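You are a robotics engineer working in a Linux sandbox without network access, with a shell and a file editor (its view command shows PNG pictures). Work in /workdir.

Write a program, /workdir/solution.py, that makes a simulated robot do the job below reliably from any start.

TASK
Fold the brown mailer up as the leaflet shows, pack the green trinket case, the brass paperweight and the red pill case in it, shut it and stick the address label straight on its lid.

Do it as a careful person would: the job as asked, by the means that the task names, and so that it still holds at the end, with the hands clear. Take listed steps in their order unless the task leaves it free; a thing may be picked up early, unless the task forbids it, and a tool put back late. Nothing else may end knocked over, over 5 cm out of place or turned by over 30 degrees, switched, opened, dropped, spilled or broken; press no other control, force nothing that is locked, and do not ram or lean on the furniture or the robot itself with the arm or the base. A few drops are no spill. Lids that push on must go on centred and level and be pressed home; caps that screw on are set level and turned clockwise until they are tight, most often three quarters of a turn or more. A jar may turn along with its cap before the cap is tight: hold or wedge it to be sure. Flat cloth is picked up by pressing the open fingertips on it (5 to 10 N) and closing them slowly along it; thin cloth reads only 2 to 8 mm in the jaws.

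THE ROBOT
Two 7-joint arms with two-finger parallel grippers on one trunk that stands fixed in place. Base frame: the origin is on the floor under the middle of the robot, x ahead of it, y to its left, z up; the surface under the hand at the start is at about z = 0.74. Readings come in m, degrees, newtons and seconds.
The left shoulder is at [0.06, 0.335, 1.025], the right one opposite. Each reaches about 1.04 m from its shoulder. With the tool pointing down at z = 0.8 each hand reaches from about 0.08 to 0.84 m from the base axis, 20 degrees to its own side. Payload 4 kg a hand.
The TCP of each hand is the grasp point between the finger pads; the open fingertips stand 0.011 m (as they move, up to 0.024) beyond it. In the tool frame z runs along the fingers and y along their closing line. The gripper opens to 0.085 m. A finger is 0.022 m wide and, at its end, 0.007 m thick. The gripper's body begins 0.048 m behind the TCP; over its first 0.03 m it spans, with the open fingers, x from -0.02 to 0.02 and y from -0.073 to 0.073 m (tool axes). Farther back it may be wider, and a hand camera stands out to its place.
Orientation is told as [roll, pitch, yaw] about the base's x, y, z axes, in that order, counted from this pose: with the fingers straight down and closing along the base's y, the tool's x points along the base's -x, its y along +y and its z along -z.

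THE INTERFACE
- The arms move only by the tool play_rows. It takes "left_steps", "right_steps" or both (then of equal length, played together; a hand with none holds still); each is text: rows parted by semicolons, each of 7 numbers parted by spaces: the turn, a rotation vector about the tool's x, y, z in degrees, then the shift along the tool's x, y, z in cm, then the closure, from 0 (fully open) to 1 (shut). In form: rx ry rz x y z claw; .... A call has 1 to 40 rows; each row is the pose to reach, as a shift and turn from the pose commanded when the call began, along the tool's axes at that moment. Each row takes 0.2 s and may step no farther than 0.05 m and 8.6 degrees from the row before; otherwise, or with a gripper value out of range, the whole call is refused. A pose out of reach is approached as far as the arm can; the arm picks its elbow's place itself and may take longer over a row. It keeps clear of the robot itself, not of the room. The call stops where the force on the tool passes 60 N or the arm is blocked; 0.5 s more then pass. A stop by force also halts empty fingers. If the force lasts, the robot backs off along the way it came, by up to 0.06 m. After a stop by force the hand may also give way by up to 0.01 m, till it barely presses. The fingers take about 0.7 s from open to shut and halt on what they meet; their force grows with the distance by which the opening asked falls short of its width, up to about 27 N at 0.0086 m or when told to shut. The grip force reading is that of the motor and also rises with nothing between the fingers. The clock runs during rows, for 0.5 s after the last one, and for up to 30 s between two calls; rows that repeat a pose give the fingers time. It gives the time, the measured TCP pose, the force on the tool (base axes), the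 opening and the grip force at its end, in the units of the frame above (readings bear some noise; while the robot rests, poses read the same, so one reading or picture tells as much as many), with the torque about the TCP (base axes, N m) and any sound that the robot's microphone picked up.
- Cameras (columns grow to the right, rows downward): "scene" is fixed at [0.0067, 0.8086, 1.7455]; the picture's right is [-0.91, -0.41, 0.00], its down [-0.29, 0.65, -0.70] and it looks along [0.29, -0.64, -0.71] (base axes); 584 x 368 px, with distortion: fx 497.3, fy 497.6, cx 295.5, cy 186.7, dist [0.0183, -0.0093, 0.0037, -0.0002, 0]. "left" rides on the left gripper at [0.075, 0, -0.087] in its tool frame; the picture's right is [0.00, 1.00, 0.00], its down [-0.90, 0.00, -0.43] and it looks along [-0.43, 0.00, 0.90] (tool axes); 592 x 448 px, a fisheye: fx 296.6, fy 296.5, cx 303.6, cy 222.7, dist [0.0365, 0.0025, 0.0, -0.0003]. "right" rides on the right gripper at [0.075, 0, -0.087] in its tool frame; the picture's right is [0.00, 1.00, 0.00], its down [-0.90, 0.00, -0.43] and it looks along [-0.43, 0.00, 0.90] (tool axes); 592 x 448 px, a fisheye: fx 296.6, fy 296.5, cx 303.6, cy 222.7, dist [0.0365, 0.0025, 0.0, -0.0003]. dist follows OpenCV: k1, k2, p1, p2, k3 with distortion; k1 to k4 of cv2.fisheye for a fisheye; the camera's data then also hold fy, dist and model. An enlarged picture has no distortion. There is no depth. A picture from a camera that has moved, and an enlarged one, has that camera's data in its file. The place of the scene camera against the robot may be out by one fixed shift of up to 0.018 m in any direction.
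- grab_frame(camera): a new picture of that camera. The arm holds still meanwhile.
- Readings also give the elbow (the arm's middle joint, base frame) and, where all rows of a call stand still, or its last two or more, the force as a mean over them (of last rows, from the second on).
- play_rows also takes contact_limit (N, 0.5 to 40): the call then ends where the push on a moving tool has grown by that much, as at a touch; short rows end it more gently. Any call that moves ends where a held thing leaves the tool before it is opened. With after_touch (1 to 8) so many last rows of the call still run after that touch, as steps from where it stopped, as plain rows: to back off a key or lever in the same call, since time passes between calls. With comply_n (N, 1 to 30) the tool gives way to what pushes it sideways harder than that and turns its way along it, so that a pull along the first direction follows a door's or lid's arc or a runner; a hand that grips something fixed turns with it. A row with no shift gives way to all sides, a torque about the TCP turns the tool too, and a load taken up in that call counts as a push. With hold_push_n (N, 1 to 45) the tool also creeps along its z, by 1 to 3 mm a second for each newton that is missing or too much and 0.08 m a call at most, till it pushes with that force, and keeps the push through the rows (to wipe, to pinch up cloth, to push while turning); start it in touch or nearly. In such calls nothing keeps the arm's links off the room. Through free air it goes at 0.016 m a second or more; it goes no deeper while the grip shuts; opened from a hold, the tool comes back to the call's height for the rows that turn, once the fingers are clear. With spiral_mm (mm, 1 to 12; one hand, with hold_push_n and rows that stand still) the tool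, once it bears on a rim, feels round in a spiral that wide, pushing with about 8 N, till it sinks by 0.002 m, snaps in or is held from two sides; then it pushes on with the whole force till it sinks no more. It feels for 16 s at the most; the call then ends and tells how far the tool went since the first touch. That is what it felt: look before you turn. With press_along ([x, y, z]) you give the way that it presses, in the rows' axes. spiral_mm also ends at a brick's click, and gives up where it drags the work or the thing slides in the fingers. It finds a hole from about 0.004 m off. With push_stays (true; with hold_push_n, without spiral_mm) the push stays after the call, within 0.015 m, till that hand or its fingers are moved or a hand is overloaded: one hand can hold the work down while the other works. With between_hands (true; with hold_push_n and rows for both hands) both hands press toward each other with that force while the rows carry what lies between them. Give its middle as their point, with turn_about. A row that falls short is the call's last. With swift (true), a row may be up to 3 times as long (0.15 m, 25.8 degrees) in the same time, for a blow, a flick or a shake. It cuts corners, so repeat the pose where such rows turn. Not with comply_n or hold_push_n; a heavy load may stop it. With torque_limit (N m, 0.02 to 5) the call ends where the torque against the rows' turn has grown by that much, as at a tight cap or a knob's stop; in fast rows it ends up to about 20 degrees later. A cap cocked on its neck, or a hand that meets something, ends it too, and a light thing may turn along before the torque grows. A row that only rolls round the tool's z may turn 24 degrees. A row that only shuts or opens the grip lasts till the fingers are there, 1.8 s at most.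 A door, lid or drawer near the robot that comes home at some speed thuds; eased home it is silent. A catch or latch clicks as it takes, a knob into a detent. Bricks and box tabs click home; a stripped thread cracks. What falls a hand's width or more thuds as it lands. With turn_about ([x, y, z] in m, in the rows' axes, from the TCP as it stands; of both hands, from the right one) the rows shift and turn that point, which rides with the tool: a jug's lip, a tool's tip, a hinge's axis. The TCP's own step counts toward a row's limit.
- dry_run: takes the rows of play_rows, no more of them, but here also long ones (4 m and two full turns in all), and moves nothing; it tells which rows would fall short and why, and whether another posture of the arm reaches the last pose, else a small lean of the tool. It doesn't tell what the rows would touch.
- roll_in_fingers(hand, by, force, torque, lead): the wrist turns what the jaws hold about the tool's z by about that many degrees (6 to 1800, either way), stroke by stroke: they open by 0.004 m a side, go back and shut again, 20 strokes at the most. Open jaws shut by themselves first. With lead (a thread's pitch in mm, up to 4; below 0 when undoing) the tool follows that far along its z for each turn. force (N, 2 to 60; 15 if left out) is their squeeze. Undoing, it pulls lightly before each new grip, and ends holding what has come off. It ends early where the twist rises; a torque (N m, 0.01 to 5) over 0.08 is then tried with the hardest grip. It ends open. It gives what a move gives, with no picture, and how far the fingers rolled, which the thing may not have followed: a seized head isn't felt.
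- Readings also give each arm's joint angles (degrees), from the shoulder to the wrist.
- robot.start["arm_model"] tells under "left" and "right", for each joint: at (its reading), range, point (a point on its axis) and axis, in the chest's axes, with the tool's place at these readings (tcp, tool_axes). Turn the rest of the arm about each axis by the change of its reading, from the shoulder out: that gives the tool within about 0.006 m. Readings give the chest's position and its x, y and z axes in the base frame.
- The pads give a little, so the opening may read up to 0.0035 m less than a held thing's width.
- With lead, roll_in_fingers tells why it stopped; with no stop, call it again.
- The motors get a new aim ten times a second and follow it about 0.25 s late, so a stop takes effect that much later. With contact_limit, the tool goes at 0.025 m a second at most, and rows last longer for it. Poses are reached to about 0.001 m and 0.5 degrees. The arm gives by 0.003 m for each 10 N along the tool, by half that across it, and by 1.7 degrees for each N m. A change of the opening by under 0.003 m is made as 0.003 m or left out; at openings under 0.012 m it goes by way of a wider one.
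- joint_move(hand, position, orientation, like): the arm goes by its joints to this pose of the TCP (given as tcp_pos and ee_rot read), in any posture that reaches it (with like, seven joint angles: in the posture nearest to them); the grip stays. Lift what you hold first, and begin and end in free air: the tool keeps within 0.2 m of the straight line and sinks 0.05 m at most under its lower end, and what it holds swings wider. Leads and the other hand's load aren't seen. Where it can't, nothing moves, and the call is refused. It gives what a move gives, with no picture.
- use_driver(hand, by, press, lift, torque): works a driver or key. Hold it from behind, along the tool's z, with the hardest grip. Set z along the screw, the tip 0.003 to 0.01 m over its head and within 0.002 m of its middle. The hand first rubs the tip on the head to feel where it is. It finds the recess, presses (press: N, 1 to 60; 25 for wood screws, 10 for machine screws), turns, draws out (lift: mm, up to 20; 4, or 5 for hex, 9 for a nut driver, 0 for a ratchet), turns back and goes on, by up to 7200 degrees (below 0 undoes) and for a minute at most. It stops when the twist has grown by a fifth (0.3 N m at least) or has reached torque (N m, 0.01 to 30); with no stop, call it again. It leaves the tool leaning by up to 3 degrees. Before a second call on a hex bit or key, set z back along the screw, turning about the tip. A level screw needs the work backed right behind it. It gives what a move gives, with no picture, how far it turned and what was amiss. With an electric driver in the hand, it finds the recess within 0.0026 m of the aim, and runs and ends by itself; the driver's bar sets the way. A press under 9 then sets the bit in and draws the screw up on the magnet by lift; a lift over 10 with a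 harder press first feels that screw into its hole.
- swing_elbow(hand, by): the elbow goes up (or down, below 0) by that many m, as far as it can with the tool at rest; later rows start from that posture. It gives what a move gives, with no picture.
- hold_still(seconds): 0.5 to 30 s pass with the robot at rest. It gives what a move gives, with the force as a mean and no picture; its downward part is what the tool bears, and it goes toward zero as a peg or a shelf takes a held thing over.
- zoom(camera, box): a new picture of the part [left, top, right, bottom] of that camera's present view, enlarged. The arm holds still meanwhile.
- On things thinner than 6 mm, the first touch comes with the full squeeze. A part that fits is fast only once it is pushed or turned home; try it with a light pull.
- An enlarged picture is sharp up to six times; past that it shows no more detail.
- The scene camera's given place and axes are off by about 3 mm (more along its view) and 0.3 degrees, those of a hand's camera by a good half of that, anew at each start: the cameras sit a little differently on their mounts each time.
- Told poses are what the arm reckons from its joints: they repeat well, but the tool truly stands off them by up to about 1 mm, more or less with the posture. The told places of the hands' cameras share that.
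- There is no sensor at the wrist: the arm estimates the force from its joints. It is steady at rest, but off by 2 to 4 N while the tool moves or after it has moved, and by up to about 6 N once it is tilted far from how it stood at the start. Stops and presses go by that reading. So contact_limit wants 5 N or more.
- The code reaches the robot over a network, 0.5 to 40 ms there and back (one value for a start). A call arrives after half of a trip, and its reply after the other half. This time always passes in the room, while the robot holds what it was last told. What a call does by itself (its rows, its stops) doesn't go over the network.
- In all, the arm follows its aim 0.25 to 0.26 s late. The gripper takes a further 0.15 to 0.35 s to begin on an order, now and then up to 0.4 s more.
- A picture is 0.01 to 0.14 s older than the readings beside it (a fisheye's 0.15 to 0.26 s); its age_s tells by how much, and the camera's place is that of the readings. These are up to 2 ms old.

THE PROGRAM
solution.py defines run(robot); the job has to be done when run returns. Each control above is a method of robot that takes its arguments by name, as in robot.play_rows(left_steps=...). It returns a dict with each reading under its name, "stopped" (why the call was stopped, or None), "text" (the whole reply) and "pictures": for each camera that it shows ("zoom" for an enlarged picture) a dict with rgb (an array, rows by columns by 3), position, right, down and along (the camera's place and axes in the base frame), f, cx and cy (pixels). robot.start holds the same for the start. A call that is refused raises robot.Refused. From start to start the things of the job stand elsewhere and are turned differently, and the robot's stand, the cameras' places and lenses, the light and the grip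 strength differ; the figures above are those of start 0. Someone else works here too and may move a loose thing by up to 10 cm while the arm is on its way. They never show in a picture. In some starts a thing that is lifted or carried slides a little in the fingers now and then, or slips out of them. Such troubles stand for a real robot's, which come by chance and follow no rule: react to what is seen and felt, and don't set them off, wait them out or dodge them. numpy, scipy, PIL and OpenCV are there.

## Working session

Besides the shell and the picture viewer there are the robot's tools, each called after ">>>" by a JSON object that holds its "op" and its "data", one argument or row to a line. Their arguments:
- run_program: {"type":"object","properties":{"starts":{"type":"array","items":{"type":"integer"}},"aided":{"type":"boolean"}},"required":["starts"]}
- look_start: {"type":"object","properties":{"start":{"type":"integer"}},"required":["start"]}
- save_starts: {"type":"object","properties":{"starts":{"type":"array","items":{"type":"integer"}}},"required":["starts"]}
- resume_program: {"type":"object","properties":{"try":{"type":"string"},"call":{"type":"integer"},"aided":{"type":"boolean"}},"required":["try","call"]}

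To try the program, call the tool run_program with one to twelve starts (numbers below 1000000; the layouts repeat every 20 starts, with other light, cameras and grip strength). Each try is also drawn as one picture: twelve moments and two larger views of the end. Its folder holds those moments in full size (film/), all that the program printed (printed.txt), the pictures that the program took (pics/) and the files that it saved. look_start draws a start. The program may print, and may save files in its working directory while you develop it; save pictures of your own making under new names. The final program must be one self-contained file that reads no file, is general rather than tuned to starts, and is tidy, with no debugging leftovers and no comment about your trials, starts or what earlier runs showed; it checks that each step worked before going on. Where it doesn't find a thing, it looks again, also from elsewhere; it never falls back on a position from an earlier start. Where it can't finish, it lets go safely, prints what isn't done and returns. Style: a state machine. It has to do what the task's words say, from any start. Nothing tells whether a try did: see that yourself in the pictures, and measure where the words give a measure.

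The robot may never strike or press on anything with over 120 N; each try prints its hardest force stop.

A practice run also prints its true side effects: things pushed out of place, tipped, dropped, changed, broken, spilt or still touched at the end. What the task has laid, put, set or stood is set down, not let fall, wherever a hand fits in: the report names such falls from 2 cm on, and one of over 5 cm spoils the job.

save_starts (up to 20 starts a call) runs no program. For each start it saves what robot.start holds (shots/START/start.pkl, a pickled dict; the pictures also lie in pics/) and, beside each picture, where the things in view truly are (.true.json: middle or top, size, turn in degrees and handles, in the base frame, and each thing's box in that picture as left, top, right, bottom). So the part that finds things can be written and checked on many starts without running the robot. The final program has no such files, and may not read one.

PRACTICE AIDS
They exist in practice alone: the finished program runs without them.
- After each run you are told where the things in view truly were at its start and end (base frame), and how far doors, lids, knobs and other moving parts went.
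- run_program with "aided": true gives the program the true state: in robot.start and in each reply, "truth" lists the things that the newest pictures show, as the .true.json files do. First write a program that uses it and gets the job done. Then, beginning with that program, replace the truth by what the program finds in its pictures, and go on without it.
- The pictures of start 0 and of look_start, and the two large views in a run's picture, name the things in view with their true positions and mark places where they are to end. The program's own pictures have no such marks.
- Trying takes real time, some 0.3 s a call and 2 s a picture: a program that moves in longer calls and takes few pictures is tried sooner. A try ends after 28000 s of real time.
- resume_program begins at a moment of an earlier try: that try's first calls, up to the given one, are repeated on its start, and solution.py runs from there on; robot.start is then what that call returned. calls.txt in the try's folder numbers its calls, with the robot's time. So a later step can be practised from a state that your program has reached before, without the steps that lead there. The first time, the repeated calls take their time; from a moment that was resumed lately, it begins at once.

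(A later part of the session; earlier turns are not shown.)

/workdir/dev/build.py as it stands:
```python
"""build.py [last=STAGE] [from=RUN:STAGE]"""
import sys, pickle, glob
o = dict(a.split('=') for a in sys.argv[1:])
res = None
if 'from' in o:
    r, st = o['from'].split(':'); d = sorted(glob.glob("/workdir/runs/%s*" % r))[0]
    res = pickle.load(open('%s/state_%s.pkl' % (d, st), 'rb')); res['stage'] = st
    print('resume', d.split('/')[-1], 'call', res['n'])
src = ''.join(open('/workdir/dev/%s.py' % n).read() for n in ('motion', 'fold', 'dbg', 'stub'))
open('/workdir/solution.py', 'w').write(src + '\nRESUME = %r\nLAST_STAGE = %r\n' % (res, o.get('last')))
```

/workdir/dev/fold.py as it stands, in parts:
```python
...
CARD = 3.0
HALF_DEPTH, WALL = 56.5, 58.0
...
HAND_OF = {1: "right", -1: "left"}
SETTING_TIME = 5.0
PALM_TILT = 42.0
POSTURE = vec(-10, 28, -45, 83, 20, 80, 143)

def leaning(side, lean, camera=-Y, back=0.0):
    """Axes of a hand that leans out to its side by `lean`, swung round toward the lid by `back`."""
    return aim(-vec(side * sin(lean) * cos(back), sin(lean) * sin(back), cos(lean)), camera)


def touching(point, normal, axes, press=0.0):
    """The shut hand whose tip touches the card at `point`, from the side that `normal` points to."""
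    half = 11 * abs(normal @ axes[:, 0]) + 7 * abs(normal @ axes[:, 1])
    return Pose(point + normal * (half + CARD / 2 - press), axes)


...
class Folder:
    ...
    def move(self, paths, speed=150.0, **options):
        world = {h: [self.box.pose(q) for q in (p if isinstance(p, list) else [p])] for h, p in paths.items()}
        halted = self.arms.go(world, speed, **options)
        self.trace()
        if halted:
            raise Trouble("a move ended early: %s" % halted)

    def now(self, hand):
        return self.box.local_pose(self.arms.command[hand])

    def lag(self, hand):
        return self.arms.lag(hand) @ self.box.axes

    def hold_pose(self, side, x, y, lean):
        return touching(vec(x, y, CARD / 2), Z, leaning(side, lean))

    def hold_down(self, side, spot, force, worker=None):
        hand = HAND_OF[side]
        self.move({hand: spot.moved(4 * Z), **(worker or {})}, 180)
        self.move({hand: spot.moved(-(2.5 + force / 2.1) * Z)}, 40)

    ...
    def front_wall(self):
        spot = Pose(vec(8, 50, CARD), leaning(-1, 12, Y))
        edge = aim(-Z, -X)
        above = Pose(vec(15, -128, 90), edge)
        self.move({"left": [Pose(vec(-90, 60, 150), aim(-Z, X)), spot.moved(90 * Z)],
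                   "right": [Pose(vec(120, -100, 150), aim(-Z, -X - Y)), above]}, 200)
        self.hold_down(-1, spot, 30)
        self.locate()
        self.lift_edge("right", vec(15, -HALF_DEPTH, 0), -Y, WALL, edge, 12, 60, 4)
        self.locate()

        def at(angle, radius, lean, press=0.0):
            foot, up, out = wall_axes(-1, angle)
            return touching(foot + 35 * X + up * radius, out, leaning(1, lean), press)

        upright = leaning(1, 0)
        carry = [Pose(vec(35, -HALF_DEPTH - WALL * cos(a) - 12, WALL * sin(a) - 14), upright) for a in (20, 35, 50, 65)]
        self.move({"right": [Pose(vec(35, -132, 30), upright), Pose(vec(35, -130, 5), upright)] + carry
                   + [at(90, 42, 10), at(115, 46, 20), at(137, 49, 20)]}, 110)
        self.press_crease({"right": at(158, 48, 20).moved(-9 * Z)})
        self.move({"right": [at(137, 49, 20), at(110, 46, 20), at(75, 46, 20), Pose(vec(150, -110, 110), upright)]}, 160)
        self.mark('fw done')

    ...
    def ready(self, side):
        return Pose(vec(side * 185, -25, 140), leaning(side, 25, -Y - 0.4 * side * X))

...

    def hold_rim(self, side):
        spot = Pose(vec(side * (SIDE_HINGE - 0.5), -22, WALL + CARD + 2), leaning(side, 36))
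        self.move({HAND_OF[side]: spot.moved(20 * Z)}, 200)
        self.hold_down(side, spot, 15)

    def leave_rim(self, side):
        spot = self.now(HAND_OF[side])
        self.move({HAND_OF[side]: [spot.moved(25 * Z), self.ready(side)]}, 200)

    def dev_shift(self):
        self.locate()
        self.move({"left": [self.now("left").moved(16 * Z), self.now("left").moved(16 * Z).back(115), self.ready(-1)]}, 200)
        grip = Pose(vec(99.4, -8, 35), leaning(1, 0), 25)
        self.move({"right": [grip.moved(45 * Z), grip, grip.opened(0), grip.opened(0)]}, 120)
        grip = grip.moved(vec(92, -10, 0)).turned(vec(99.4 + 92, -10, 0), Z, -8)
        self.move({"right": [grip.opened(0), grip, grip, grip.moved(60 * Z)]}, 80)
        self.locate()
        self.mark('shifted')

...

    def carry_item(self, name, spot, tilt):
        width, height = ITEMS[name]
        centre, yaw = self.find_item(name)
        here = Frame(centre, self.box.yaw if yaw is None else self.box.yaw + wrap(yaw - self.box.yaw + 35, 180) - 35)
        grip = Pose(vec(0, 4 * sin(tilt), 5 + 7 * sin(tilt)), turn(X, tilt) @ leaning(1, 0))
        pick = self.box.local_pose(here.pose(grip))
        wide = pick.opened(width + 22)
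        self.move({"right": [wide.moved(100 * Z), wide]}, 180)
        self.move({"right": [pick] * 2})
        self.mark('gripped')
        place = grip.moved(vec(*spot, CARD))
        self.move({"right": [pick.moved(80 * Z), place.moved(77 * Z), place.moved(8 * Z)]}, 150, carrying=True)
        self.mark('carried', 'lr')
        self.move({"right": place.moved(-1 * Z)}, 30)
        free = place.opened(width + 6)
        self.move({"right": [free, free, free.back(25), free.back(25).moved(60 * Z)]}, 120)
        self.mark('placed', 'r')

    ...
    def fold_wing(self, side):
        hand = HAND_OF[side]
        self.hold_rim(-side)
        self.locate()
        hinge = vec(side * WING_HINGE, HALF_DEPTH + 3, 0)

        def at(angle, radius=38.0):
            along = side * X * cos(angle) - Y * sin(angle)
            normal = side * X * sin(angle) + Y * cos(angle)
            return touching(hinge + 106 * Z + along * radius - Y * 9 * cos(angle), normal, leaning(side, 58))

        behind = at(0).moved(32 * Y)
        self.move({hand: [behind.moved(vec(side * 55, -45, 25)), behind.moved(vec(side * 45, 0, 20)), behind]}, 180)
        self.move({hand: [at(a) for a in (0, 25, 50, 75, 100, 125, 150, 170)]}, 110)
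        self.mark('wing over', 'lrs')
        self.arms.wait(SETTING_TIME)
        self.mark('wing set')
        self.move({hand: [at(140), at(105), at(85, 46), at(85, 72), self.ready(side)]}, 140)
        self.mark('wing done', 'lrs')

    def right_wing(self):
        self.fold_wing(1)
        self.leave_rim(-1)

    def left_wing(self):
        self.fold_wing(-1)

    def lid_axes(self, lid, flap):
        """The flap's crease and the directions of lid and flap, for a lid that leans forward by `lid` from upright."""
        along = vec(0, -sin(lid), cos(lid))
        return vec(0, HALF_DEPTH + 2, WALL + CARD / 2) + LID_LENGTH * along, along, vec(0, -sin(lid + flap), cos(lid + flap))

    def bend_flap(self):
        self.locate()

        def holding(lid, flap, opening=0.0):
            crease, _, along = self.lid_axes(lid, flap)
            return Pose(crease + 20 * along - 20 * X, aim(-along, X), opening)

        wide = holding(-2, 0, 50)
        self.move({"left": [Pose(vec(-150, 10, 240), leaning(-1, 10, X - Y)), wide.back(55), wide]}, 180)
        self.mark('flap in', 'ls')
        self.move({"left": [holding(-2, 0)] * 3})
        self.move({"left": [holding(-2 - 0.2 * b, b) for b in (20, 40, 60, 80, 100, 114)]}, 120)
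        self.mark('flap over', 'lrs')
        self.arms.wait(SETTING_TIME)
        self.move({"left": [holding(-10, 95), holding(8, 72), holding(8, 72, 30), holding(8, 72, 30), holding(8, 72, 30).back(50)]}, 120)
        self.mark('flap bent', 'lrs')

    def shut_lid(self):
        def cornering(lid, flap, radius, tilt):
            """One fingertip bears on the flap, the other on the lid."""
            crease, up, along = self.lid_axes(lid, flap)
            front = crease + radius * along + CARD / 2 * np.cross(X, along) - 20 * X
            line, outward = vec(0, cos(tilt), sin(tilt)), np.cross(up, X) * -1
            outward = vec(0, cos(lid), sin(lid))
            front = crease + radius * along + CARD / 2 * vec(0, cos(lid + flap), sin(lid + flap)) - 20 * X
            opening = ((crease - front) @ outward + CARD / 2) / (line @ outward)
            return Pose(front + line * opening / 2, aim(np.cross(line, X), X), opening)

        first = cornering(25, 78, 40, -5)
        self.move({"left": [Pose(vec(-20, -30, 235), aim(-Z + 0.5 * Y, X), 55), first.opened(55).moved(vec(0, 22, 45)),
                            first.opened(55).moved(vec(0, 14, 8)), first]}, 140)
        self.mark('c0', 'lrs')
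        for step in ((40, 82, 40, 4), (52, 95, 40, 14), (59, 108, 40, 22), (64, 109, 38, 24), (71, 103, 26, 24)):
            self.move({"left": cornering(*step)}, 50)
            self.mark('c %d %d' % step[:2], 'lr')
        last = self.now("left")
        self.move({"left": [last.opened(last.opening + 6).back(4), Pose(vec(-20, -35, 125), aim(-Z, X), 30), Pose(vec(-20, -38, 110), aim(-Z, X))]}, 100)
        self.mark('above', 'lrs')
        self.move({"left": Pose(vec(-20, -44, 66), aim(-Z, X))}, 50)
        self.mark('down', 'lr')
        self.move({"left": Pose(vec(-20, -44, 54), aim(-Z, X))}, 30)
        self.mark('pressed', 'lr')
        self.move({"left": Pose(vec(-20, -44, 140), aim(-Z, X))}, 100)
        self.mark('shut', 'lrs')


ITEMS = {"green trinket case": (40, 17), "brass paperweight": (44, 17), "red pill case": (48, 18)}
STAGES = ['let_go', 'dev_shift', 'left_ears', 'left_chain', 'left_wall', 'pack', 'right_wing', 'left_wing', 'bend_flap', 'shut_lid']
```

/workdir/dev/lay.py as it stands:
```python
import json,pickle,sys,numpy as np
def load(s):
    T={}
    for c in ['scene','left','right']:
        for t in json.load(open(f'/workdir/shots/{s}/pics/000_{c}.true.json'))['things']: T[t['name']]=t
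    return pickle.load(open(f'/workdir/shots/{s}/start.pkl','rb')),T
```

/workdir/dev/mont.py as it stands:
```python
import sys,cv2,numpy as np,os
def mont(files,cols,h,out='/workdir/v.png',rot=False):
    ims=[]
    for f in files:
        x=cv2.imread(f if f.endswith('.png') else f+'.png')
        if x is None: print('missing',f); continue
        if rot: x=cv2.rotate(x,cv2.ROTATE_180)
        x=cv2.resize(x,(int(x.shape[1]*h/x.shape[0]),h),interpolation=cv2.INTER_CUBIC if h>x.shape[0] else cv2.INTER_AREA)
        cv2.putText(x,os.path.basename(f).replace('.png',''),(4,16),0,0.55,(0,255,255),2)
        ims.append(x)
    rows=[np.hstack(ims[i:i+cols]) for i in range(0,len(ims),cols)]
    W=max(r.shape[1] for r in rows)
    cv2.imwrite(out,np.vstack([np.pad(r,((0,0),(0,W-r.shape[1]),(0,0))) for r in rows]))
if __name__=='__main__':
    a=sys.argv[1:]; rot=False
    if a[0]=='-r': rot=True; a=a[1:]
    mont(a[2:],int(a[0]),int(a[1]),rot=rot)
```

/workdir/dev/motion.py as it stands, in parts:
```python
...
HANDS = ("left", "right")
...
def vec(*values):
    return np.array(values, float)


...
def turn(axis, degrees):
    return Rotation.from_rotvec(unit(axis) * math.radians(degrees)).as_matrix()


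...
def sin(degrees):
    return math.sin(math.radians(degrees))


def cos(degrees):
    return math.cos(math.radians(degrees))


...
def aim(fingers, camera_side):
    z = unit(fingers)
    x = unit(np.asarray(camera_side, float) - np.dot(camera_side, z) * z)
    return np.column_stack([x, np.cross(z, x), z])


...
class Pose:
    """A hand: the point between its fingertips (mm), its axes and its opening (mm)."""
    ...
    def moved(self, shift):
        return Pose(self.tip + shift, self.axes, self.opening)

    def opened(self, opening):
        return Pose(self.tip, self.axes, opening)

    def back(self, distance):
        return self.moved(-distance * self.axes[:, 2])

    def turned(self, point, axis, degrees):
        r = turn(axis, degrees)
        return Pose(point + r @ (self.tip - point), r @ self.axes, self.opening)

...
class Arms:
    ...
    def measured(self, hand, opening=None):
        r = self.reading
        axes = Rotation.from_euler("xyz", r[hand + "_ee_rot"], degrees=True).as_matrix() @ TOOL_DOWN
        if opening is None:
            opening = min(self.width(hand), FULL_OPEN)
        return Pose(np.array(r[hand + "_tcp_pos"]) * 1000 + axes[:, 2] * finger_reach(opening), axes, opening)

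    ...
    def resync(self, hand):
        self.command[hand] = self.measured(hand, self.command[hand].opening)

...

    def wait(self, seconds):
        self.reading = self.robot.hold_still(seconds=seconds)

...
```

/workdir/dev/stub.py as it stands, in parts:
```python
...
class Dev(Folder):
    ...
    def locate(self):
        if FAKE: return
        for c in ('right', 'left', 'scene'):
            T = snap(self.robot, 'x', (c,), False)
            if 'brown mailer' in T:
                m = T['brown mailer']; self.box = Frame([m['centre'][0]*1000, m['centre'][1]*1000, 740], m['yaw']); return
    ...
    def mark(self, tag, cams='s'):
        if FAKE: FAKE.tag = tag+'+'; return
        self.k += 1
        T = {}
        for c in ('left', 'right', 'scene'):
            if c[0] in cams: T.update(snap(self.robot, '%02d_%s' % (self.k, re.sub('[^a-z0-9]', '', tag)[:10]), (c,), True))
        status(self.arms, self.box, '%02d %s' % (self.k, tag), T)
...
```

```bash
cd /workdir && dev/L 025 'rfe|rbe|rO|rT|rI'
```

```text
== 025_start17
#123 30 shifted t=159 L[-268,-67,148] e[2,2,8] F[0,0,1] R[102,-9,95] e[1,1,0] F[1,0,-1] w24.4 FW=89 BW=88 rW=2 |503,-122,741 y-81
#131 31 ear over t=172 L[-74,32,26] e[1,4,11] F[-5,0,2] R[28,-10,2] e[0,2,10] F[2,-3,20] FW=89 BW=89 lbe=150 |505,-123,741 y-82
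#133 32 ear done t=174 L[-178,17,54] e[2,3,9] F[0,1,2] FW=89 BW=89 |505,-123,741 y-82
#137 33 ear over t=183 L[-73,-24,25] e[2,4,10] F[-2,0,2] FW=89 BW=89 lfe=150 lbe=87 |505,-122,741 y-82
#139 34 ear done t=184 L[-178,-10,54] e[2,4,9] F[1,-1,2] FW=89 BW=89 |505,-122,741 y-82
#145 35 lifted -1.5 t=190 L[-183,3,62] e[2,3,9] F[-1,0,3] R[28,-11,2] e[0,2,10] F[2,-3,20] FW=89 BW=89 |505,-122,741 y-82
#147 36 chain lifted t=191 L[-237,3,62] e[2,3,9] F[0,0,0] R[28,-11,2] e[0,2,10] F[3,-3,21] FW=89 BW=89 |505,-122,741 y-82
#152 37 swept t=197 L[-94,25,62] e[2,3,10] F[-2,1,2] w30.7 FW=89 BW=89 lfe=87 lbe=87 |505,-122,741 y-82
#155 38 rolled t=201 L[-96,23,32] e[2,4,9] F[-1,-2,2] w14.0 FW=89 BW=89 lfe=87 lbe=87 |505,-122,741 y-82
#157 39 press 14 14 t=203 L[-97,30,10] e[3,4,12] F[-1,-4,8] w14.0 FW=89 BW=89 lfe=87 lbe=87 |505,-122,741 y-82
#159 40 press 14 0 t=204 L[-99,31,10] e[0,5,12] F[-4,-3,10] w3.1 FW=89 BW=90 lfe=89 lbe=90 |505,-122,741 y-82
#161 41 press 14 17 t=206 L[-95,31,10] e[5,5,12] F[1,-2,7] w16.9 FW=89 BW=90 lfe=87 lbe=89 |505,-122,741 y-82
#163 42 press 18 14 t=208 L[-95,31,10] e[4,5,16] F[-1,-3,15] w14.0 FW=89 BW=90 lfe=87 lbe=89 |505,-122,741 y-82
#165 43 press 18 0 t=209 L[-99,31,10] e[0,5,16] F[-4,-3,15] w2.9 FW=89 BW=90 lfe=90 lbe=91 |505,-122,741 y-82
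#167 44 press 18 17 t=211 L[-94,32,10] e[5,6,16] F[-1,-1,13] w16.9 FW=89 BW=90 lfe=87 lbe=90 |505,-122,741 y-82
#171 45 wall done t=216 L[-184,-23,148] e[1,2,8] F[1,-1,1] w23.9 FW=89 BW=90 lfe=87 rW=2 |505,-122,741 y-82
#177 46 gripped t=225 R[158,-99,6] e[0,1,0] F[1,-1,-2] w40.0 FW=89 lfe=87 lbe=87 |505,-122,741 y-82
#180 47 carried t=229 R[-36,1,17] e[0,1,0] F[0,-1,-1] w40.0 FW=89 BW=90 lfe=87 lbe=87 |505,-122,741 y-82
#183 48 placed t=232 R[-35,-2,95] e[1,1,1] F[1,1,-2] w46.3 FW=89 BW=90 lfe=87 lbe=87 |505,-122,741 y-82
#187 49 gripped t=238 R[303,-95,8] e[0,0,0] F[-1,-2,-1] w41.6 lfe=87 lbe=87 |505,-122,741 y-82
#190 50 carried t=242 R[31,29,20] e[0,1,1] F[1,-1,-3] w41.6 FW=89 BW=90 lfe=87 lbe=87 rW=2 |505,-122,741 y-82
#193 51 placed t=246 R[31,19,94] e[0,1,0] F[-1,1,-1] w49.9 FW=89 BW=90 rW=2 |505,-122,741 y-82
#197 52 gripped t=250 R[160,89,11] e[-1,2,6] F[0,1,14] w47.6 BW=88 rW=-4 |532,-133,741 y-71
#200 53 carried t=253 R[28,-25,17] e[-1,0,1] F[-1,0,-2] w47.6 FW=88 BW=88 lfe=86 lbe=87 |510,-140,741 y-74
#203 54 placed t=257 R[30,-24,93] e[1,1,0] F[0,0,-2] w54.3 FW=88 BW=88 lfe=86 |510,-140,741 y-74
#213 55 wing over t=268 L[-121,-4,63] e[2,3,10] F[-1,1,2] R[57,50,106] e[1,1,0] F[2,1,0] lfe=86 lbe=87 rW=4 |486,-136,741 y-85
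#215 56 wing set t=274 lfe=86 lbe=87 rW=4 |486,-136,741 y-85
#219 57 wing done t=276 R[186,-25,141] e[1,0,1] F[0,0,-2] FW=88 BW=91 lfe=86 lbe=87 rW=4 |472,-138,741 y-93
#229 58 wing over t=286 L[-56,52,117] e[1,3,11] F[-2,-1,3] R[103,67,56] e[-1,1,3] F[-1,1,6] lbe=87 rW=4 |445,-143,741 y-86
#231 59 wing set t=292 lbe=87 rW=4 |445,-143,741 y-86
#235 60 wing done t=294 L[-185,-22,148] e[0,3,8] F[1,0,2] BW=91 lbe=87 rW=4 |429,-146,741 y-78
#239 61 flap in t=298 L[-19,65,198] e[1,2,10] F[1,-1,4] w50.4 FW=88 BW=91 lbe=87 rW=4 |429,-146,741 y-78
#244 62 flap over t=303 L[-19,87,169] e[1,3,11] F[-4,-1,4] w3.1 FW=88 BW=88 LID=2 TF=89 lbe=87 rW=60 |486,-133,741 y-78
#249 63 flap bent t=312 L[-19,-23,188] e[1,2,9] F[-1,0,1] w29.9 FW=88 BW=91 LID=4 TF=51 rW=38 |456,-139,741 y-79
#253 64 c0 t=316 L[-18,0,161] e[2,3,12] F[1,-1,6] w46.8 FW=88 BW=91 LID=15 TF=85 lfe=86 rW=31 |456,-139,741 y-79
#256 65 c 40 82 t=317 L[-18,-19,137] e[2,3,12] F[0,-2,6] w52.0 FW=88 BW=91 LID=25 TF=98 rW=28 |456,-138,742 y-79 t1
#259 66 c 52 95 t=318 L[-17,-22,111] e[3,3,11] F[-1,-1,5] w51.2 FW=88 LID=18 TF=118 lfe=86 rW=31 |456,-137,741 y-79
#262 67 c 59 108 t=319 L[-18,-19,96] e[2,3,9] F[-1,-3,3] w51.2 FW=88 BW=91 LID=11 TF=91 lfe=86 rW=32 |456,-137,741 y-79
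#265 68 c 64 109 t=320 L[-18,-19,89] e[2,4,9] F[1,-1,1] w51.2 FW=88 BW=91 LID=10 TF=60 lfe=86 rW=33 |456,-137,741 y-79
#268 69 c 71 103 t=321 L[-17,-27,87] e[3,4,9] F[-2,-2,1] w40.0 FW=88 BW=91 LID=10 TF=59 lfe=86 rW=33 |456,-137,741 y-79
#272 70 above t=323 L[-19,-35,118] e[1,3,8] F[0,0,2] FW=88 BW=91 LID=9 TF=58 lfe=86 rW=34 |456,-137,741 y-79
#275 71 down t=325 L[-18,-40,75] e[2,4,9] F[1,-1,4] FW=88 BW=91 LID=10 TF=95 lfe=86 rW=33 |456,-137,741 y-79
#278 72 pressed t=326 L[-18,-41,63] e[2,3,9] F[1,-3,3] FW=88 BW=91 LID=12 TF=106 lfe=86 rW=32 |456,-137,741 y-79
#282 73 shut t=328 L[-18,-41,149] e[2,3,9] F[-1,-1,1] FW=88 BW=91 LID=9 TF=59 rW=34 |456,-137,741 y-79
```

```bash
cd /workdir
python3 - <<'E'
s=open('dev/motion.py').read()
a=s.index("            if halted:\n"); b=s.index("    def wait(self")
s=s[:a]+'''            if halted:
                row = re.search(r"stopped in row (\\d+)", text)
                row = int(row.group(1)) if row else 40
                left_over = {h: rows[h][done - 41 + row:] if h in rows else [self.command[h]] for h in HANDS}
                for h in HANDS:
                    self.command[h] = self.measured(h, left_over[h][0].opening if left_over[h] else self.command[h].opening)
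                if carrying or "left the tool" not in text:
                    return halted
                rows = self.rows(left_over, 200.0, 42.0)
                done, total = 0, len(rows["left"])
        return None

'''+s[b:]
open('dev/motion.py','w').write(s)
s=open('dev/fold.py').read()
s=s.replace('''        self.locate()
        self.move({"left": [self.now("left").moved(16 * Z)''','''        self.locate()
        self.arms.resync("left")
        self.move({"right": self.ready(1)}, 200)
        self.carry_item("red pill case", (330, 40), 0, 0, 20)
        self.move({"right": self.ready(1)}, 200)
        self.move({"left": [self.now("left").moved(16 * Z)''')
s=s.replace("grip = grip.moved(vec(92, -10, 0)).turned(vec(99.4 + 92, -10, 0), Z, -8)","grip = grip.moved(vec(90, -25, 0)).turned(vec(99.4 + 90, -33, 0), Z, -6)")
s=s.replace("def carry_item(self, name, spot, tilt):","def carry_item(self, name, spot, tilt, floor=CARD, rise=80):")
s=s.replace("place = grip.moved(vec(*spot, CARD))","place = grip.moved(vec(*spot, floor))").replace("[pick.moved(80 * Z), place.moved(77 * Z), place.moved(8 * Z)]","[pick.moved(rise * Z), place.moved((rise - floor) * Z), place.moved(8 * Z)]")
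open('dev/fold.py','w').write(s)
E
python3 dev/build.py from=024:let_go
```

```text
resume 024_start17 call 117
```

>>> {"op": "resume_program", "data": {
  "try": "024_start17",
  "call": 117,
  "aided": true
}}

```text
start 17: the program ran to its end; ended at 329 s after 139 calls; force stops 0; side effects: order box right side is still touched; order box right roll is still touched; picture: runs/026_start17/film.png
truly, at the start (base frame, m): brown mailer middle [0.465, -0.03, 0.741], turned -80.0 degrees; green trinket case middle [0.428, -0.292, 0.748], turned 169.0 degrees; brown mailer inside top [0.469, -0.029, 0.743], turned -80.0 degrees; brass paperweight middle [0.452, -0.435, 0.748], turned 36.0 degrees; red pill case middle [0.613, -0.27, 0.749], turned -16.0 degrees; address label middle [0.355, 0.284, 0.815], turned -108.0 degrees; brown mailer left outer wall middle [0.442, 0.1, 0.741], turned to -0.0 degrees (shut 90.0, open 0.0); brown mailer left wall top middle [0.436, 0.132, 0.741], turned to 0.0 degrees (shut 90.0, open 0.0); brown mailer right inner wall middle [0.5, -0.224, 0.741], turned to 0.0 degrees (shut 90.0, open 0.0); brown mailer left back ear middle [0.526, 0.108, 0.741], turned to 0.0 degrees (shut 90.0, open 0.0); brown mailer left inner wall middle [0.43, 0.163, 0.741], turned to 0.0 degrees (shut 90.0, open 0.0); brown mailer left front ear middle [0.36, 0.078, 0.741], turned to -0.0 degrees (shut 90.0, open 0.0); label dispenser middle [0.426, 0.261, 0.782], turned -108.0 degrees; brown mailer right wall top middle [0.494, -0.192, 0.741], turned to 0.0 degrees (shut 90.0, open 0.0); brown mailer back wall middle [0.55, -0.015, 0.741], turned to -0.0 degrees (shut 90.0, open 0.0); brown mailer front wall middle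 [0.381, -0.045, 0.741], turned to 0.0 degrees (shut 90.0, open 0.0)
truly, at the end (base frame, m): brown mailer middle [0.446, -0.12, 0.741], turned -54.0 degrees; green trinket case middle [0.423, -0.089, 0.751], turned -52.0 degrees; brown mailer inside top [0.449, -0.118, 0.743], turned -54.0 degrees; brass paperweight middle [0.484, -0.13, 0.751], turned 61.0 degrees; red pill case middle [0.444, -0.167, 0.752], turned 6.0 degrees; address label middle [0.355, 0.284, 0.815], turned -108.0 degrees; brown mailer right wall top middle [0.505, -0.201, 0.8], turned to 88.5 degrees (shut 90.0, open 0.0); brown mailer right front ear middle [0.479, -0.22, 0.769], turned to 89.5 degrees (shut 90.0, open 0.0); brown mailer right outer wall middle [0.507, -0.204, 0.771], turned to 89.5 degrees (shut 90.0, open 0.0); brown mailer right inner wall middle [0.503, -0.198, 0.771], turned to 90.8 degrees (shut 90.0, open 0.0); brown mailer tuck flap middle [0.471, -0.102, 0.92], turned to 64.0 degrees (shut 90.0, open 0.0); brown mailer right lid wing middle [0.525, -0.171, 0.855], turned to 100.8 degrees (shut 90.0, open 0.0); brown mailer lid middle [0.49, -0.088, 0.854], turned to -0.2 degrees (shut 90.0, open 0.0); brown mailer front wall middle [0.4, -0.154, 0.77], turned to 89.5 degrees (shut 90.0, open 0.0); brown mailer left lid wing middle [0.422, 0.003, 0.855], turned to 1.4 degrees (shut 90.0, open 0.0); brown mailer left wall top middle [0.386, -0.04, 0.799], turned to 90.7 degrees (shut 90.0, open 0.0)
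truly, parts that move: brown mailer left outer wall turns from 90 (shut) to 0 (open) degrees: -0 at the start, -0.1 to 90.5 on the way, 89.5 at the end; brown mailer left wall top turns from 90 (shut) to 0 (open) degrees: 0 at the start, 0 to 92.8 on the way, 90.7 at the end; brown mailer right inner wall turns from 90 (shut) to 0 (open) degrees: 0 at the start, 0 to 90.8 on the way, 90.8 at the end; brown mailer left back ear turns from 90 (shut) to 0 (open) degrees: 0 at the start, -15 to 149.8 on the way, 89.5 at the end; brown mailer left inner wall turns from 90 (shut) to 0 (open) degrees: 0 at the start, -0.1 to 126.9 on the way, 87.8 at the end; brown mailer left front ear turns from 90 (shut) to 0 (open) degrees: -0 at the start, -39.6 to 147.9 on the way, 89.8 at the end; brown mailer right wall top turns from 90 (shut) to 0 (open) degrees: 0 at the start, 0 to 90.6 on the way, 88.5 at the end; brown mailer back wall turns from 90 (shut) to 0 (open) degrees: -0 at the start, -0 to 91.2 on the way, 84.4 at the end
```

```bash
cd /workdir && dev/L 026 'rfe|rbe|rO|rT|rI|FW|lfe|lbe' | grep -v 'carried\|ear done'
```

```text
== 026_start17
#123 30 gripped t=157 L[-1,-10,5] e[0,0,0] F[-3,-2,4] R[266,68,5] e[1,0,0] F[-1,1,-1] w48.1 BW=88 |472,-36,741 y-73
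#129 32 placed t=163 R[331,40,91] e[1,0,1] F[0,3,0] w54.1 BW=88 |472,-36,741 y-73
#135 33 shifted t=174 L[-273,-40,140] e[1,0,0] F[-1,0,2] R[100,-9,96] e[0,0,1] F[0,0,-1] w24.4 BW=88 rW=2 |485,-127,741 y-79
#143 34 ear over t=187 L[-75,28,15] e[0,0,-1] F[-1,-2,1] R[28,-11,2] e[0,1,10] F[2,-4,19] BW=89 |485,-127,741 y-79
#149 36 ear over t=199 L[-75,-27,15] e[-1,1,0] F[0,1,1] BW=89 |485,-127,741 y-79
#157 38 lifted 0.1 t=207 L[-185,1,56] e[0,1,3] F[-4,-3,9] R[28,-11,2] e[0,1,10] F[2,-3,19] BW=89 lT=11 lI=68 |485,-127,741 y-79
#159 39 chain lifted t=208 L[-239,0,53] e[0,0,0] F[1,0,3] R[28,-11,2] e[0,1,10] F[2,-3,19] BW=89 lT=4 lI=31 |485,-127,741 y-79
#164 40 swept t=214 L[-94,23,54] e[1,1,1] F[-2,-2,8] w32.5 lO=88 lT=15 lI=80 |485,-127,741 y-79
   #165 play_rows ['stopped in row 11 (left hand): the held thing left the tool; the commanded pose is now the measured one']
#168 41 rolled t=219 L[-98,20,27] e[1,1,3] F[1,1,5] w15.6 R[28,-10,2] e[0,2,10] F[2,-3,24] BW=89 lO=90 lT=43 lI=127 |485,-126,741 y-79
#170 42 press 14 14 t=221 L[-97,21,14] e[2,-5,16] F[-7,-14,34] w16.4 BW=89 lO=89 lT=73 lI=99 |485,-126,741 y-79
#172 43 press 14 0 t=222 L[-100,22,14] e[0,-4,16] F[-3,-14,39] w11.7 BW=89 lO=90 lT=70 lI=108 |486,-126,741 y-79
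   #173 play_rows ['heard: click, click']
#174 44 press 14 17 t=224 L[-98,22,12] e[2,-4,14] F[-6,-12,31] w17.2 BW=89 lO=90 lT=93 lI=88 |486,-126,741 y-79
#178 45 wall done t=230 L[-186,-25,141] e[-1,0,1] F[0,-2,2] w24.4 BW=89 lO=90 lI=88 |486,-126,741 y-79
#184 46 gripped t=239 R[152,-88,4] e[0,0,-2] F[0,-1,-1] w40.0 BW=89 lO=90 lT=92 lI=88 rW=2 |485,-127,741 y-79
#190 48 placed t=247 R[-36,-3,92] e[0,0,-1] F[-1,-1,-3] w46.0 BW=89 lO=90 lT=92 lI=88 |485,-127,741 y-79
#194 49 gripped t=252 R[296,-90,7] e[0,0,-1] F[1,0,-2] w41.1 lO=90 lT=92 lI=88 |485,-127,741 y-79
#200 51 placed t=260 R[31,18,93] e[0,0,-1] F[-1,0,-2] w50.4 BW=89 rW=2 |485,-127,741 y-79
#204 52 gripped t=265 R[233,77,3] e[0,0,-2] F[1,-1,-1] w47.3 lO=90 lT=92 lI=88 rW=-4 |490,-131,741 y-77
#210 54 placed t=271 R[29,-25,92] e[0,0,-1] F[0,0,-1] w54.3 BW=89 rW=4 |485,-118,741 y-75
#220 55 wing over t=283 L[-94,-17,62] e[1,0,8] F[-4,-1,15] R[56,49,104] e[-1,0,-2] F[1,-4,0] LID=-6 lO=90 lT=92 lI=88 rW=172 |486,-118,741 y-74
#222 56 wing set t=288 LID=-6 lO=90 lT=92 lI=88 rW=172 |486,-118,741 y-74
#226 57 wing done t=291 R[184,-25,138] e[-1,0,-2] F[0,-1,-2] BW=89 lO=90 lT=92 lI=88 rW=101 |486,-118,741 y-74
#236 58 wing over t=302 L[-58,50,106] e[-1,1,0] F[-3,-1,2] R[103,-23,58] e[1,2,4] F[0,3,10] BW=91 rW=101 |463,-117,741 y-62
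#238 59 wing set t=308 BW=91 rW=101 |463,-117,741 y-62
#242 60 wing done t=311 L[-186,-25,140] e[-1,0,0] F[-1,0,1] lT=91 rW=101 |445,-121,741 y-53
#246 61 flap in t=314 L[-20,64,189] e[0,1,1] F[-1,0,1] w50.4 BW=91 rW=101 |445,-121,741 y-53
#251 62 flap over t=319 L[-20,83,161] e[0,-2,3] F[0,-3,5] w3.1 BW=84 LID=-16 TF=110 rW=101 |446,-120,741 y-54
   #253 play_rows ['left hand out of reach, approached as far as the arm can: row 10 (row 10: the arm would meet the other arm; short by 0.014 m and 0.0 degrees)']
TROUBLE a move ended early: out of reach
#256 63 trouble t=329 L[-20,-11,177] e[0,0,0] F[0,1,1] w29.9 R[109,-24,58] e[0,0,0] F[-1,3,10] TF=64 lT=91 rW=101 |446,-120,741 y-54
```

```bash
cd /workdir
python3 - <<'E'
s=open('dev/fold.py').read()
a=s.index("    def hold_rim(self, side):"); b=s.index("    def leave_rim")
s=s[:a]+'''    def hold_wall(self, side):
        hand = HAND_OF[side]
        grip = Pose(vec(side * WALL_MIDDLE, -18, 38), turn(X, 20) @ leaning(side, 0), 32)
        self.move({hand: [grip.back(50), grip]}, 160)
        self.move({hand: [grip.opened(0)] * 3 + [grip.opened(0).moved(-4 * Z)]}, 40)

    def leave_wall(self, side):
        grip = self.now(HAND_OF[side]).opened(26)
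        self.move({HAND_OF[side]: [grip, grip, grip.back(55), self.ready(side)]}, 160)

    def hold_rim(self, side):
        spot = touching(vec(side * (WALL_MIDDLE - 2.5), -20, WALL + CARD / 2), Z, leaning(side, 60))
        self.move({HAND_OF[side]: spot.moved(20 * Z)}, 200)
        self.hold_down(side, spot, 14)

'''+s[b:]
s=s.replace("PALM_TILT = 42.0","PALM_TILT = 42.0\nWALL_MIDDLE = 99.4").replace("        self.hold_rim(-side)\n        self.locate()\n","        self.locate()\n        self.hold_wall(-side)\n        self.locate()\n")
s=s.replace("        self.fold_wing(1)\n        self.leave_rim(-1)","        self.fold_wing(1)\n        self.leave_wall(-1)")
s=s.replace('''        self.fold_wing(-1)
''','''        self.fold_wing(-1)
        self.leave_wall(1)
''')
s=s.replace('''    def bend_flap(self):
        self.locate()
''','''    def bend_flap(self):
        self.locate()
        self.hold_rim(1)
        self.locate()
''')
s=s.replace('''        self.mark('above', 'lrs')
''','''        self.mark('above', 'lrs')
        self.leave_rim(1)
''')
open('dev/fold.py','w').write(s)
E
python3 dev/build.py from=026:pack && POSE=485,-118,-75 python3 dev/fake.py -a 17 | tr ']' '\n' | cut -c1-80 | head -7
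```

```text
resume 026_start17 call 211
17 t=74 [j:r7=0 hh=113 aa=211 tab:l=47
 wing set+[j:l4=15 hh=116 aa=218 tab:r=47
 wing done+[j:r2=14 hh=113 aa=211 tab:r=45
 flap in+[j:l6=31 hh=51 aa=122 tab:r=45
 flap over+[j:l2=49 hh=54 aa=72 tab:r=45
 flap bent+[j:l6=32 hh=110 aa=73 tab:r=45
 c0+[j:l6=45 hh=89 aa=187 tab:r=45
```

>>> {"op": "resume_program", "data": {
  "try": "026_start17",
  "call": 211,
  "aided": true
}}

```text
start 17: the program ran to its end; ended at 359 s after 84 calls; force stops 0; side effects: none; picture: runs/027_start17/film.png
truly, at the start (base frame, m): brown mailer middle [0.465, -0.03, 0.741], turned -80.0 degrees; green trinket case middle [0.428, -0.292, 0.748], turned 169.0 degrees; brown mailer inside top [0.469, -0.029, 0.743], turned -80.0 degrees; brass paperweight middle [0.452, -0.435, 0.748], turned 36.0 degrees; red pill case middle [0.613, -0.27, 0.749], turned -16.0 degrees; address label middle [0.355, 0.284, 0.815], turned -108.0 degrees; brown mailer left outer wall middle [0.442, 0.1, 0.741], turned to -0.0 degrees (shut 90.0, open 0.0); brown mailer left wall top middle [0.436, 0.132, 0.741], turned to 0.0 degrees (shut 90.0, open 0.0); brown mailer right inner wall middle [0.5, -0.224, 0.741], turned to 0.0 degrees (shut 90.0, open 0.0); brown mailer left back ear middle [0.526, 0.108, 0.741], turned to 0.0 degrees (shut 90.0, open 0.0); brown mailer left inner wall middle [0.43, 0.163, 0.741], turned to 0.0 degrees (shut 90.0, open 0.0); brown mailer left front ear middle [0.36, 0.078, 0.741], turned to -0.0 degrees (shut 90.0, open 0.0); label dispenser middle [0.426, 0.261, 0.782], turned -108.0 degrees; brown mailer right wall top middle [0.494, -0.192, 0.741], turned to 0.0 degrees (shut 90.0, open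 0.0); brown mailer back wall middle [0.55, -0.015, 0.741], turned to -0.0 degrees (shut 90.0, open 0.0); brown mailer front wall middle [0.381, -0.045, 0.741], turned to 0.0 degrees (shut 90.0, open 0.0)
truly, at the end (base frame, m): brown mailer middle [0.512, -0.115, 0.741], turned -79.0 degrees; green trinket case middle [0.504, -0.078, 0.751], turned -79.0 degrees; brown mailer inside top [0.516, -0.114, 0.743], turned -79.0 degrees; brass paperweight middle [0.54, -0.14, 0.751], turned 35.0 degrees; red pill case middle [0.489, -0.157, 0.752], turned -20.0 degrees; address label middle [0.355, 0.284, 0.815], turned -108.0 degrees; brown mailer tuck flap middle [0.467, -0.123, 0.869], turned to 63.8 degrees (shut 90.0, open 0.0); brown mailer lid middle [0.528, -0.111, 0.838], turned to 43.9 degrees (shut 90.0, open 0.0); brown mailer left lid wing middle [0.497, -0.028, 0.824], turned to 100.7 degrees (shut 90.0, open 0.0); brown mailer right lid wing middle [0.53, -0.201, 0.824], turned to 100.6 degrees (shut 90.0, open 0.0); brown mailer front wall middle [0.457, -0.125, 0.77], turned to 90.6 degrees (shut 90.0, open 0.0); brown mailer right wall top middle [0.531, -0.213, 0.8], turned to 86.9 degrees (shut 90.0, open 0.0); brown mailer left wall top middle [0.494, -0.016, 0.8], turned to 88.4 degrees (shut 90.0, open 0.0); brown mailer right outer wall middle [0.531, -0.216, 0.771], turned to 89.5 degrees (shut 90.0, open 0.0); brown mailer right inner wall middle [0.53, -0.209, 0.771], turned to 92.3 degrees (shut 90.0, open 0.0); brown mailer left outer wall middle [0.493, -0.013, 0.771], turned to 89.5 degrees (shut 90.0, open 0.0)
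truly, parts that move: brown mailer left outer wall turns from 90 (shut) to 0 (open) degrees: -0 at the start, -0.1 to 90.5 on the way, 89.5 at the end; brown mailer left wall top turns from 90 (shut) to 0 (open) degrees: 0 at the start, 0 to 92.8 on the way, 88.4 at the end; brown mailer right inner wall turns from 90 (shut) to 0 (open) degrees: 0 at the start, 0 to 92.3 on the way, 92.3 at the end; brown mailer left back ear turns from 90 (shut) to 0 (open) degrees: 0 at the start, -15 to 149.8 on the way, 89.5 at the end; brown mailer left inner wall turns from 90 (shut) to 0 (open) degrees: 0 at the start, -0.1 to 126.9 on the way, 90.8 at the end; brown mailer left front ear turns from 90 (shut) to 0 (open) degrees: -0 at the start, -39.6 to 147.9 on the way, 89.5 at the end; brown mailer right wall top turns from 90 (shut) to 0 (open) degrees: 0 at the start, 0 to 90.6 on the way, 86.9 at the end; brown mailer back wall turns from 90 (shut) to 0 (open) degrees: -0 at the start, -0 to 91.3 on the way, 91 at the end
```

```bash
cd /workdir && dev/L 027 'rfe|rbe|rO|rT|rI|lO|lT|lI|lfe|lbe'
```

```text
== 027_start17
#220 55 wing over t=284 L[-99,-17,39] e[0,1,5] F[-2,-2,8] w9.6 R[57,48,104] e[0,-1,-2] F[1,-1,0] LID=-5 rW=172 |486,-118,741 y-74
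#222 56 wing set t=290 LID=-5 rW=172 |487,-118,741 y-74
#226 57 wing done t=292 R[185,-25,138] e[0,0,-2] F[1,0,-1] FW=89 BW=89 rW=101 |487,-118,741 y-74
#236 58 wing over t=305 L[-57,48,107] e[0,-1,1] F[-4,-4,3] R[100,-18,36] e[1,0,2] F[1,-2,7] w9.6 LID=-4 lW=172 rW=101 |487,-118,741 y-75
#238 59 wing set t=310 LID=-4 lW=172 rW=101 |487,-118,741 y-75
#242 60 wing done t=314 L[-186,-24,140] e[-1,1,0] F[0,-2,3] FW=90 BW=89 lW=101 rW=101 |487,-118,741 y-75
#251 61 flap in t=324 L[-22,64,190] e[-2,1,1] F[1,-1,3] w49.9 R[97,-20,63] e[0,0,6] F[-2,-1,14] FW=90 BW=89 lW=101 rW=101 |487,-118,741 y-75
#256 62 flap over t=330 L[-19,83,162] e[1,-2,3] F[-3,-3,5] w2.9 FW=90 BW=84 LID=-15 TF=110 lW=101 rW=101 |489,-118,741 y-75
#261 63 flap bent t=339 L[-21,-25,181] e[-1,1,1] F[-1,0,3] w29.9 FW=90 BW=91 TF=64 lW=101 rW=101 |489,-118,741 y-75
#265 64 c0 t=343 L[-20,-2,154] e[0,1,5] F[0,1,7] w48.4 FW=90 BW=91 LID=20 TF=79 lW=101 rW=101 |489,-118,741 y-75
#268 65 c 40 82 t=346 L[-19,-22,130] e[1,-1,5] F[0,-3,6] w52.8 FW=90 LID=35 TF=83 lW=101 rW=101 |489,-118,741 y-75
#271 66 c 52 95 t=347 L[-19,-27,104] e[1,-2,4] F[0,-4,7] w56.7 FW=90 LID=47 TF=97 lW=101 rW=101 |489,-118,741 y-75
#274 67 c 59 108 t=348 L[-19,-25,90] e[1,-3,4] F[-1,-6,7] w54.3 FW=90 LID=56 TF=108 lW=101 rW=101 |489,-118,741 y-75
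#277 68 c 64 109 t=349 L[-19,-26,83] e[1,-3,3] F[-1,-5,7] w55.1 FW=90 LID=61 TF=108 lW=101 rW=101 |489,-118,741 y-75
#280 69 c 71 103 t=351 L[-19,-31,83] e[1,0,5] F[-2,-2,9] w48.9 FW=90 LID=63 TF=103 lW=101 rW=101 |489,-118,741 y-75
#284 70 above t=353 L[-20,-42,113] e[0,-4,3] F[0,-4,6] FW=90 BW=89 LID=58 TF=73 lW=101 rW=101 |491,-117,741 y-76
#288 71 down t=356 L[-21,-44,67] e[-1,0,1] F[-1,-2,4] R[185,-25,138] e[0,0,-2] F[-1,1,-1] FW=90 BW=91 LID=79 TF=68 lW=101 rW=101 |510,-115,741 y-79
#291 72 pressed t=357 L[-20,-43,55] e[0,1,1] F[0,-3,5] FW=91 BW=91 LID=84 TF=68 lW=101 rW=101 |512,-115,741 y-79
#295 73 shut t=359 L[-21,-43,140] e[-1,1,0] F[0,-2,3] FW=91 BW=91 LID=44 TF=64 lW=101 rW=101 |512,-115,741 y-79
```

```bash
cd /workdir && d=runs/027_start17; python3 dev/mont.py 4 320 $d/64_c0_l $d/67_c59108_l $d/68_c64109_l $d/69_c71103_l $d/64_c0_r $d/68_c64109_r $d/69_c71103_r $d/70_above_r $d/63_flapbent_s $d/70_above_s $d/73_shut_s $d/72_pressed_r
```

```text
(no output)
```

View /workdir/v.png

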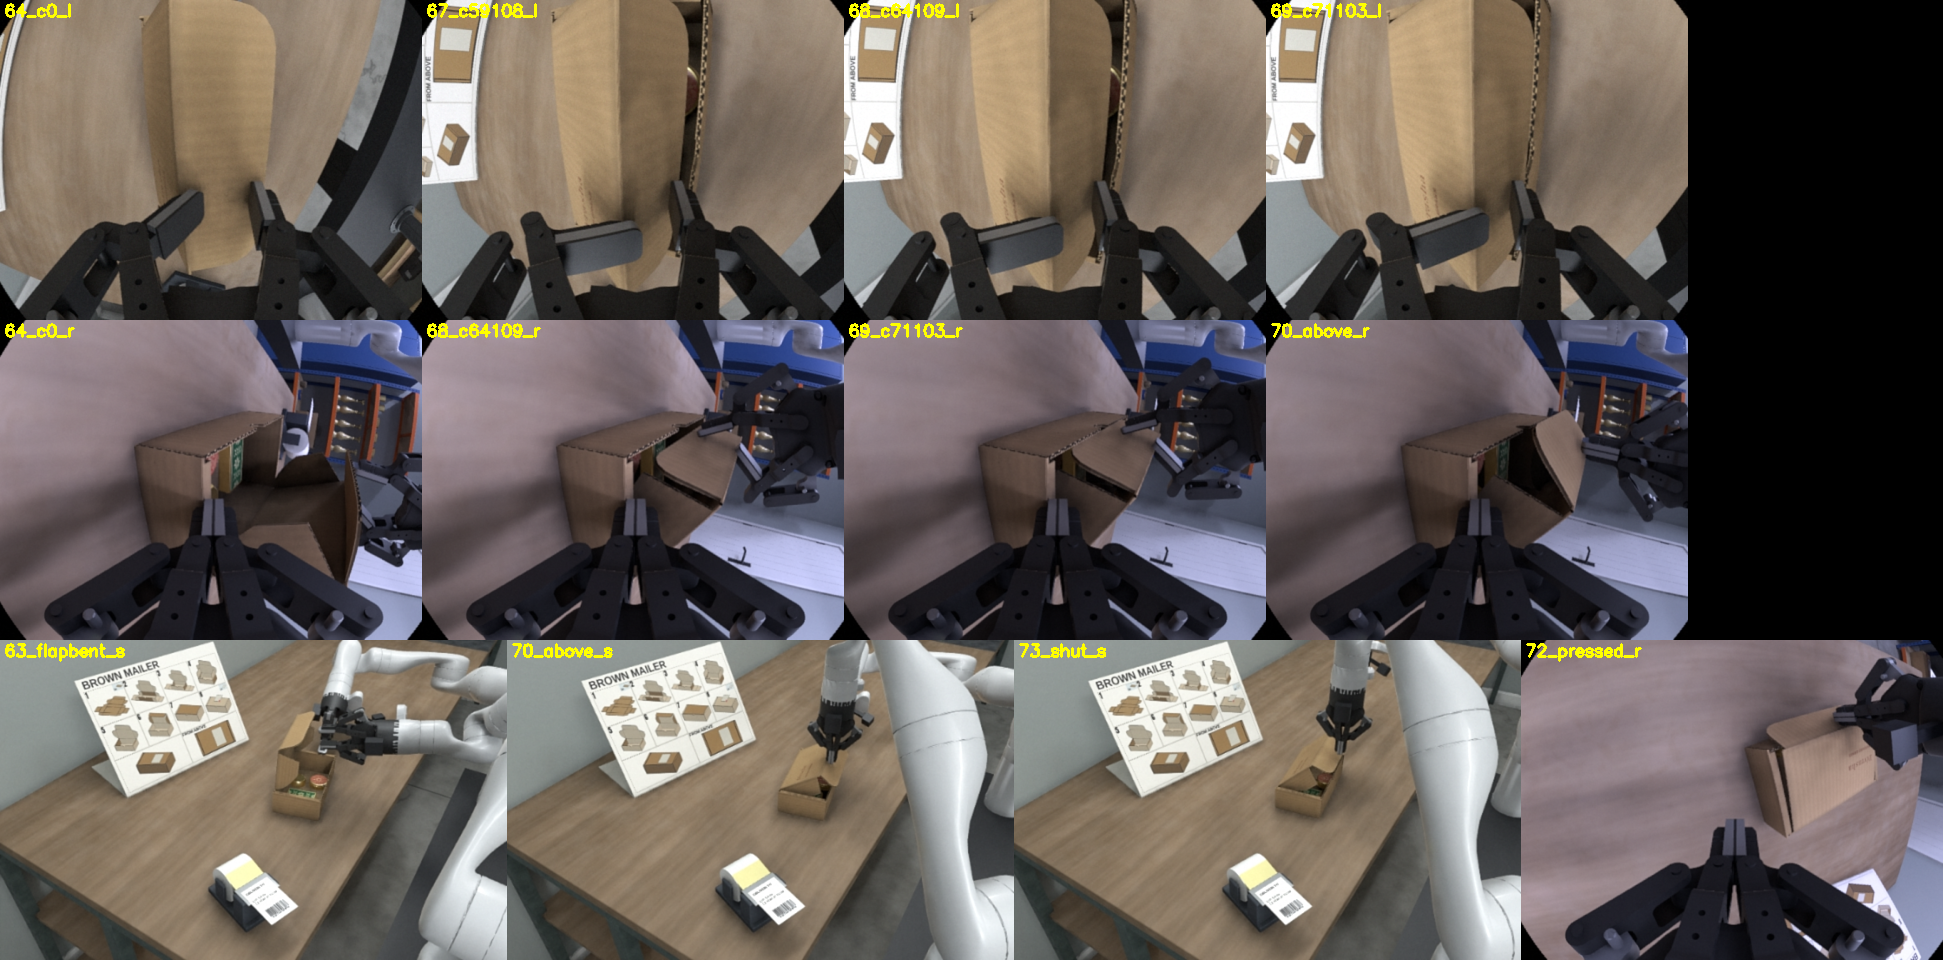

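```bash
cd /workdir && python3 - <<'E'
s=open('dev/fold.py').read()
a=s.index("    def shut_lid(self):"); b=s.index("ITEMS = {")
s=s[:a]+'''    def shut_lid(self):
        def on_lid(lid, inset, tilt, opening, press=0.0):
            """The rear fingertip bears on the lid, `inset` short of the flap's crease."""
            crease, up, _ = self.lid_axes(lid, 0)
            line = vec(0, cos(tilt), sin(tilt))
            rear = crease - inset * up + (CARD / 2 - press) * vec(0, cos(lid), sin(lid)) - 20 * X
            return Pose(rear - line * opening / 2, aim(np.cross(line, X), X), opening)

        def cornering(lid, flap, radius, tilt):
            """The front fingertip bears on the flap as well, `radius` beyond the crease."""
            rise = CARD / 2 - (CARD / 2 * cos(flap) - radius * sin(flap))
            run = radius * cos(flap) + CARD / 2 * sin(flap)
            opening = rise / cos(lid - tilt)
            return on_lid(lid, opening * sin(lid - tilt) - run, tilt, opening, 2)

        first = on_lid(-6, 18, 0, 82)
        self.move({"left": [Pose(vec(-20, -30, 235), aim(-Z + 0.5 * Y, X), 60), first.moved(65 * Z), first]}, 140)
        self.move({"left": [on_lid(15, 18, 0, 78), on_lid(30, 17, 0, 76), on_lid(45, 15, 0, 72), on_lid(49, 14, 0, 55)]}, 90)
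        self.mark('c0', 'lr')
        for step in ((51, 80, 40, 7), (54, 95, 40, 15), (59, 109, 40, 22), (65, 110, 37, 24), (72, 106, 26, 24)):
            self.move({"left": cornering(*step)}, 50)
            self.mark('c %d %d' % step[:2], 'lr')
        self.move({"left": [on_lid(73, 30, 22, 56, 2), on_lid(78, 26, 34, 56, 2)]}, 50)
        self.mark('in', 'lr')
        self.leave_rim(1)
        self.move({"left": on_lid(90, 20, 40, 56, 2)}, 40)
        self.mark('down', 'lr')
        self.move({"left": on_lid(90, 20, 40, 56, 9)}, 40)
        self.mark('pressed', 'lr')
        self.move({"left": on_lid(90, 20, 40, 56, -60)}, 100)
        self.mark('shut', 'lrs')
        self.arms.wait(5)
        self.mark('later', 'r')


'''+s[b:]
open('dev/fold.py','w').write(s)
E
python3 dev/build.py from=027:bend_flap && POSE=489,-118,-75 python3 dev/fake.py -a 17 | tr ']' '\n' | cut -c1-80 | head -12
```

```text
resume 027_start17 call 261
17 t=27 [j:r7=0 hh=75 aa=67 tab:r=22
 c0+[j:l6=48 hh=60 aa=178 tab:r=22
 c 51 80+[j:l6=54 hh=54 aa=175 tab:r=22
 c 54 95+[j:l6=57 hh=46 aa=172 tab:r=22
 c 59 109+[j:l6=59 hh=41 aa=171 tab:r=22
 c 65 110+[j:l6=59 hh=42 aa=172 tab:r=22
 c 72 106+[j:l4=57 hh=44 aa=173 tab:r=22
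 in+[j:r7=5 hh=66 aa=141 tab:l=29
 down+[j:l4=55 hh=121 aa=140 tab:l=22
 pressed+[j:l6=54 hh=110 aa=141 tab:l=39
```

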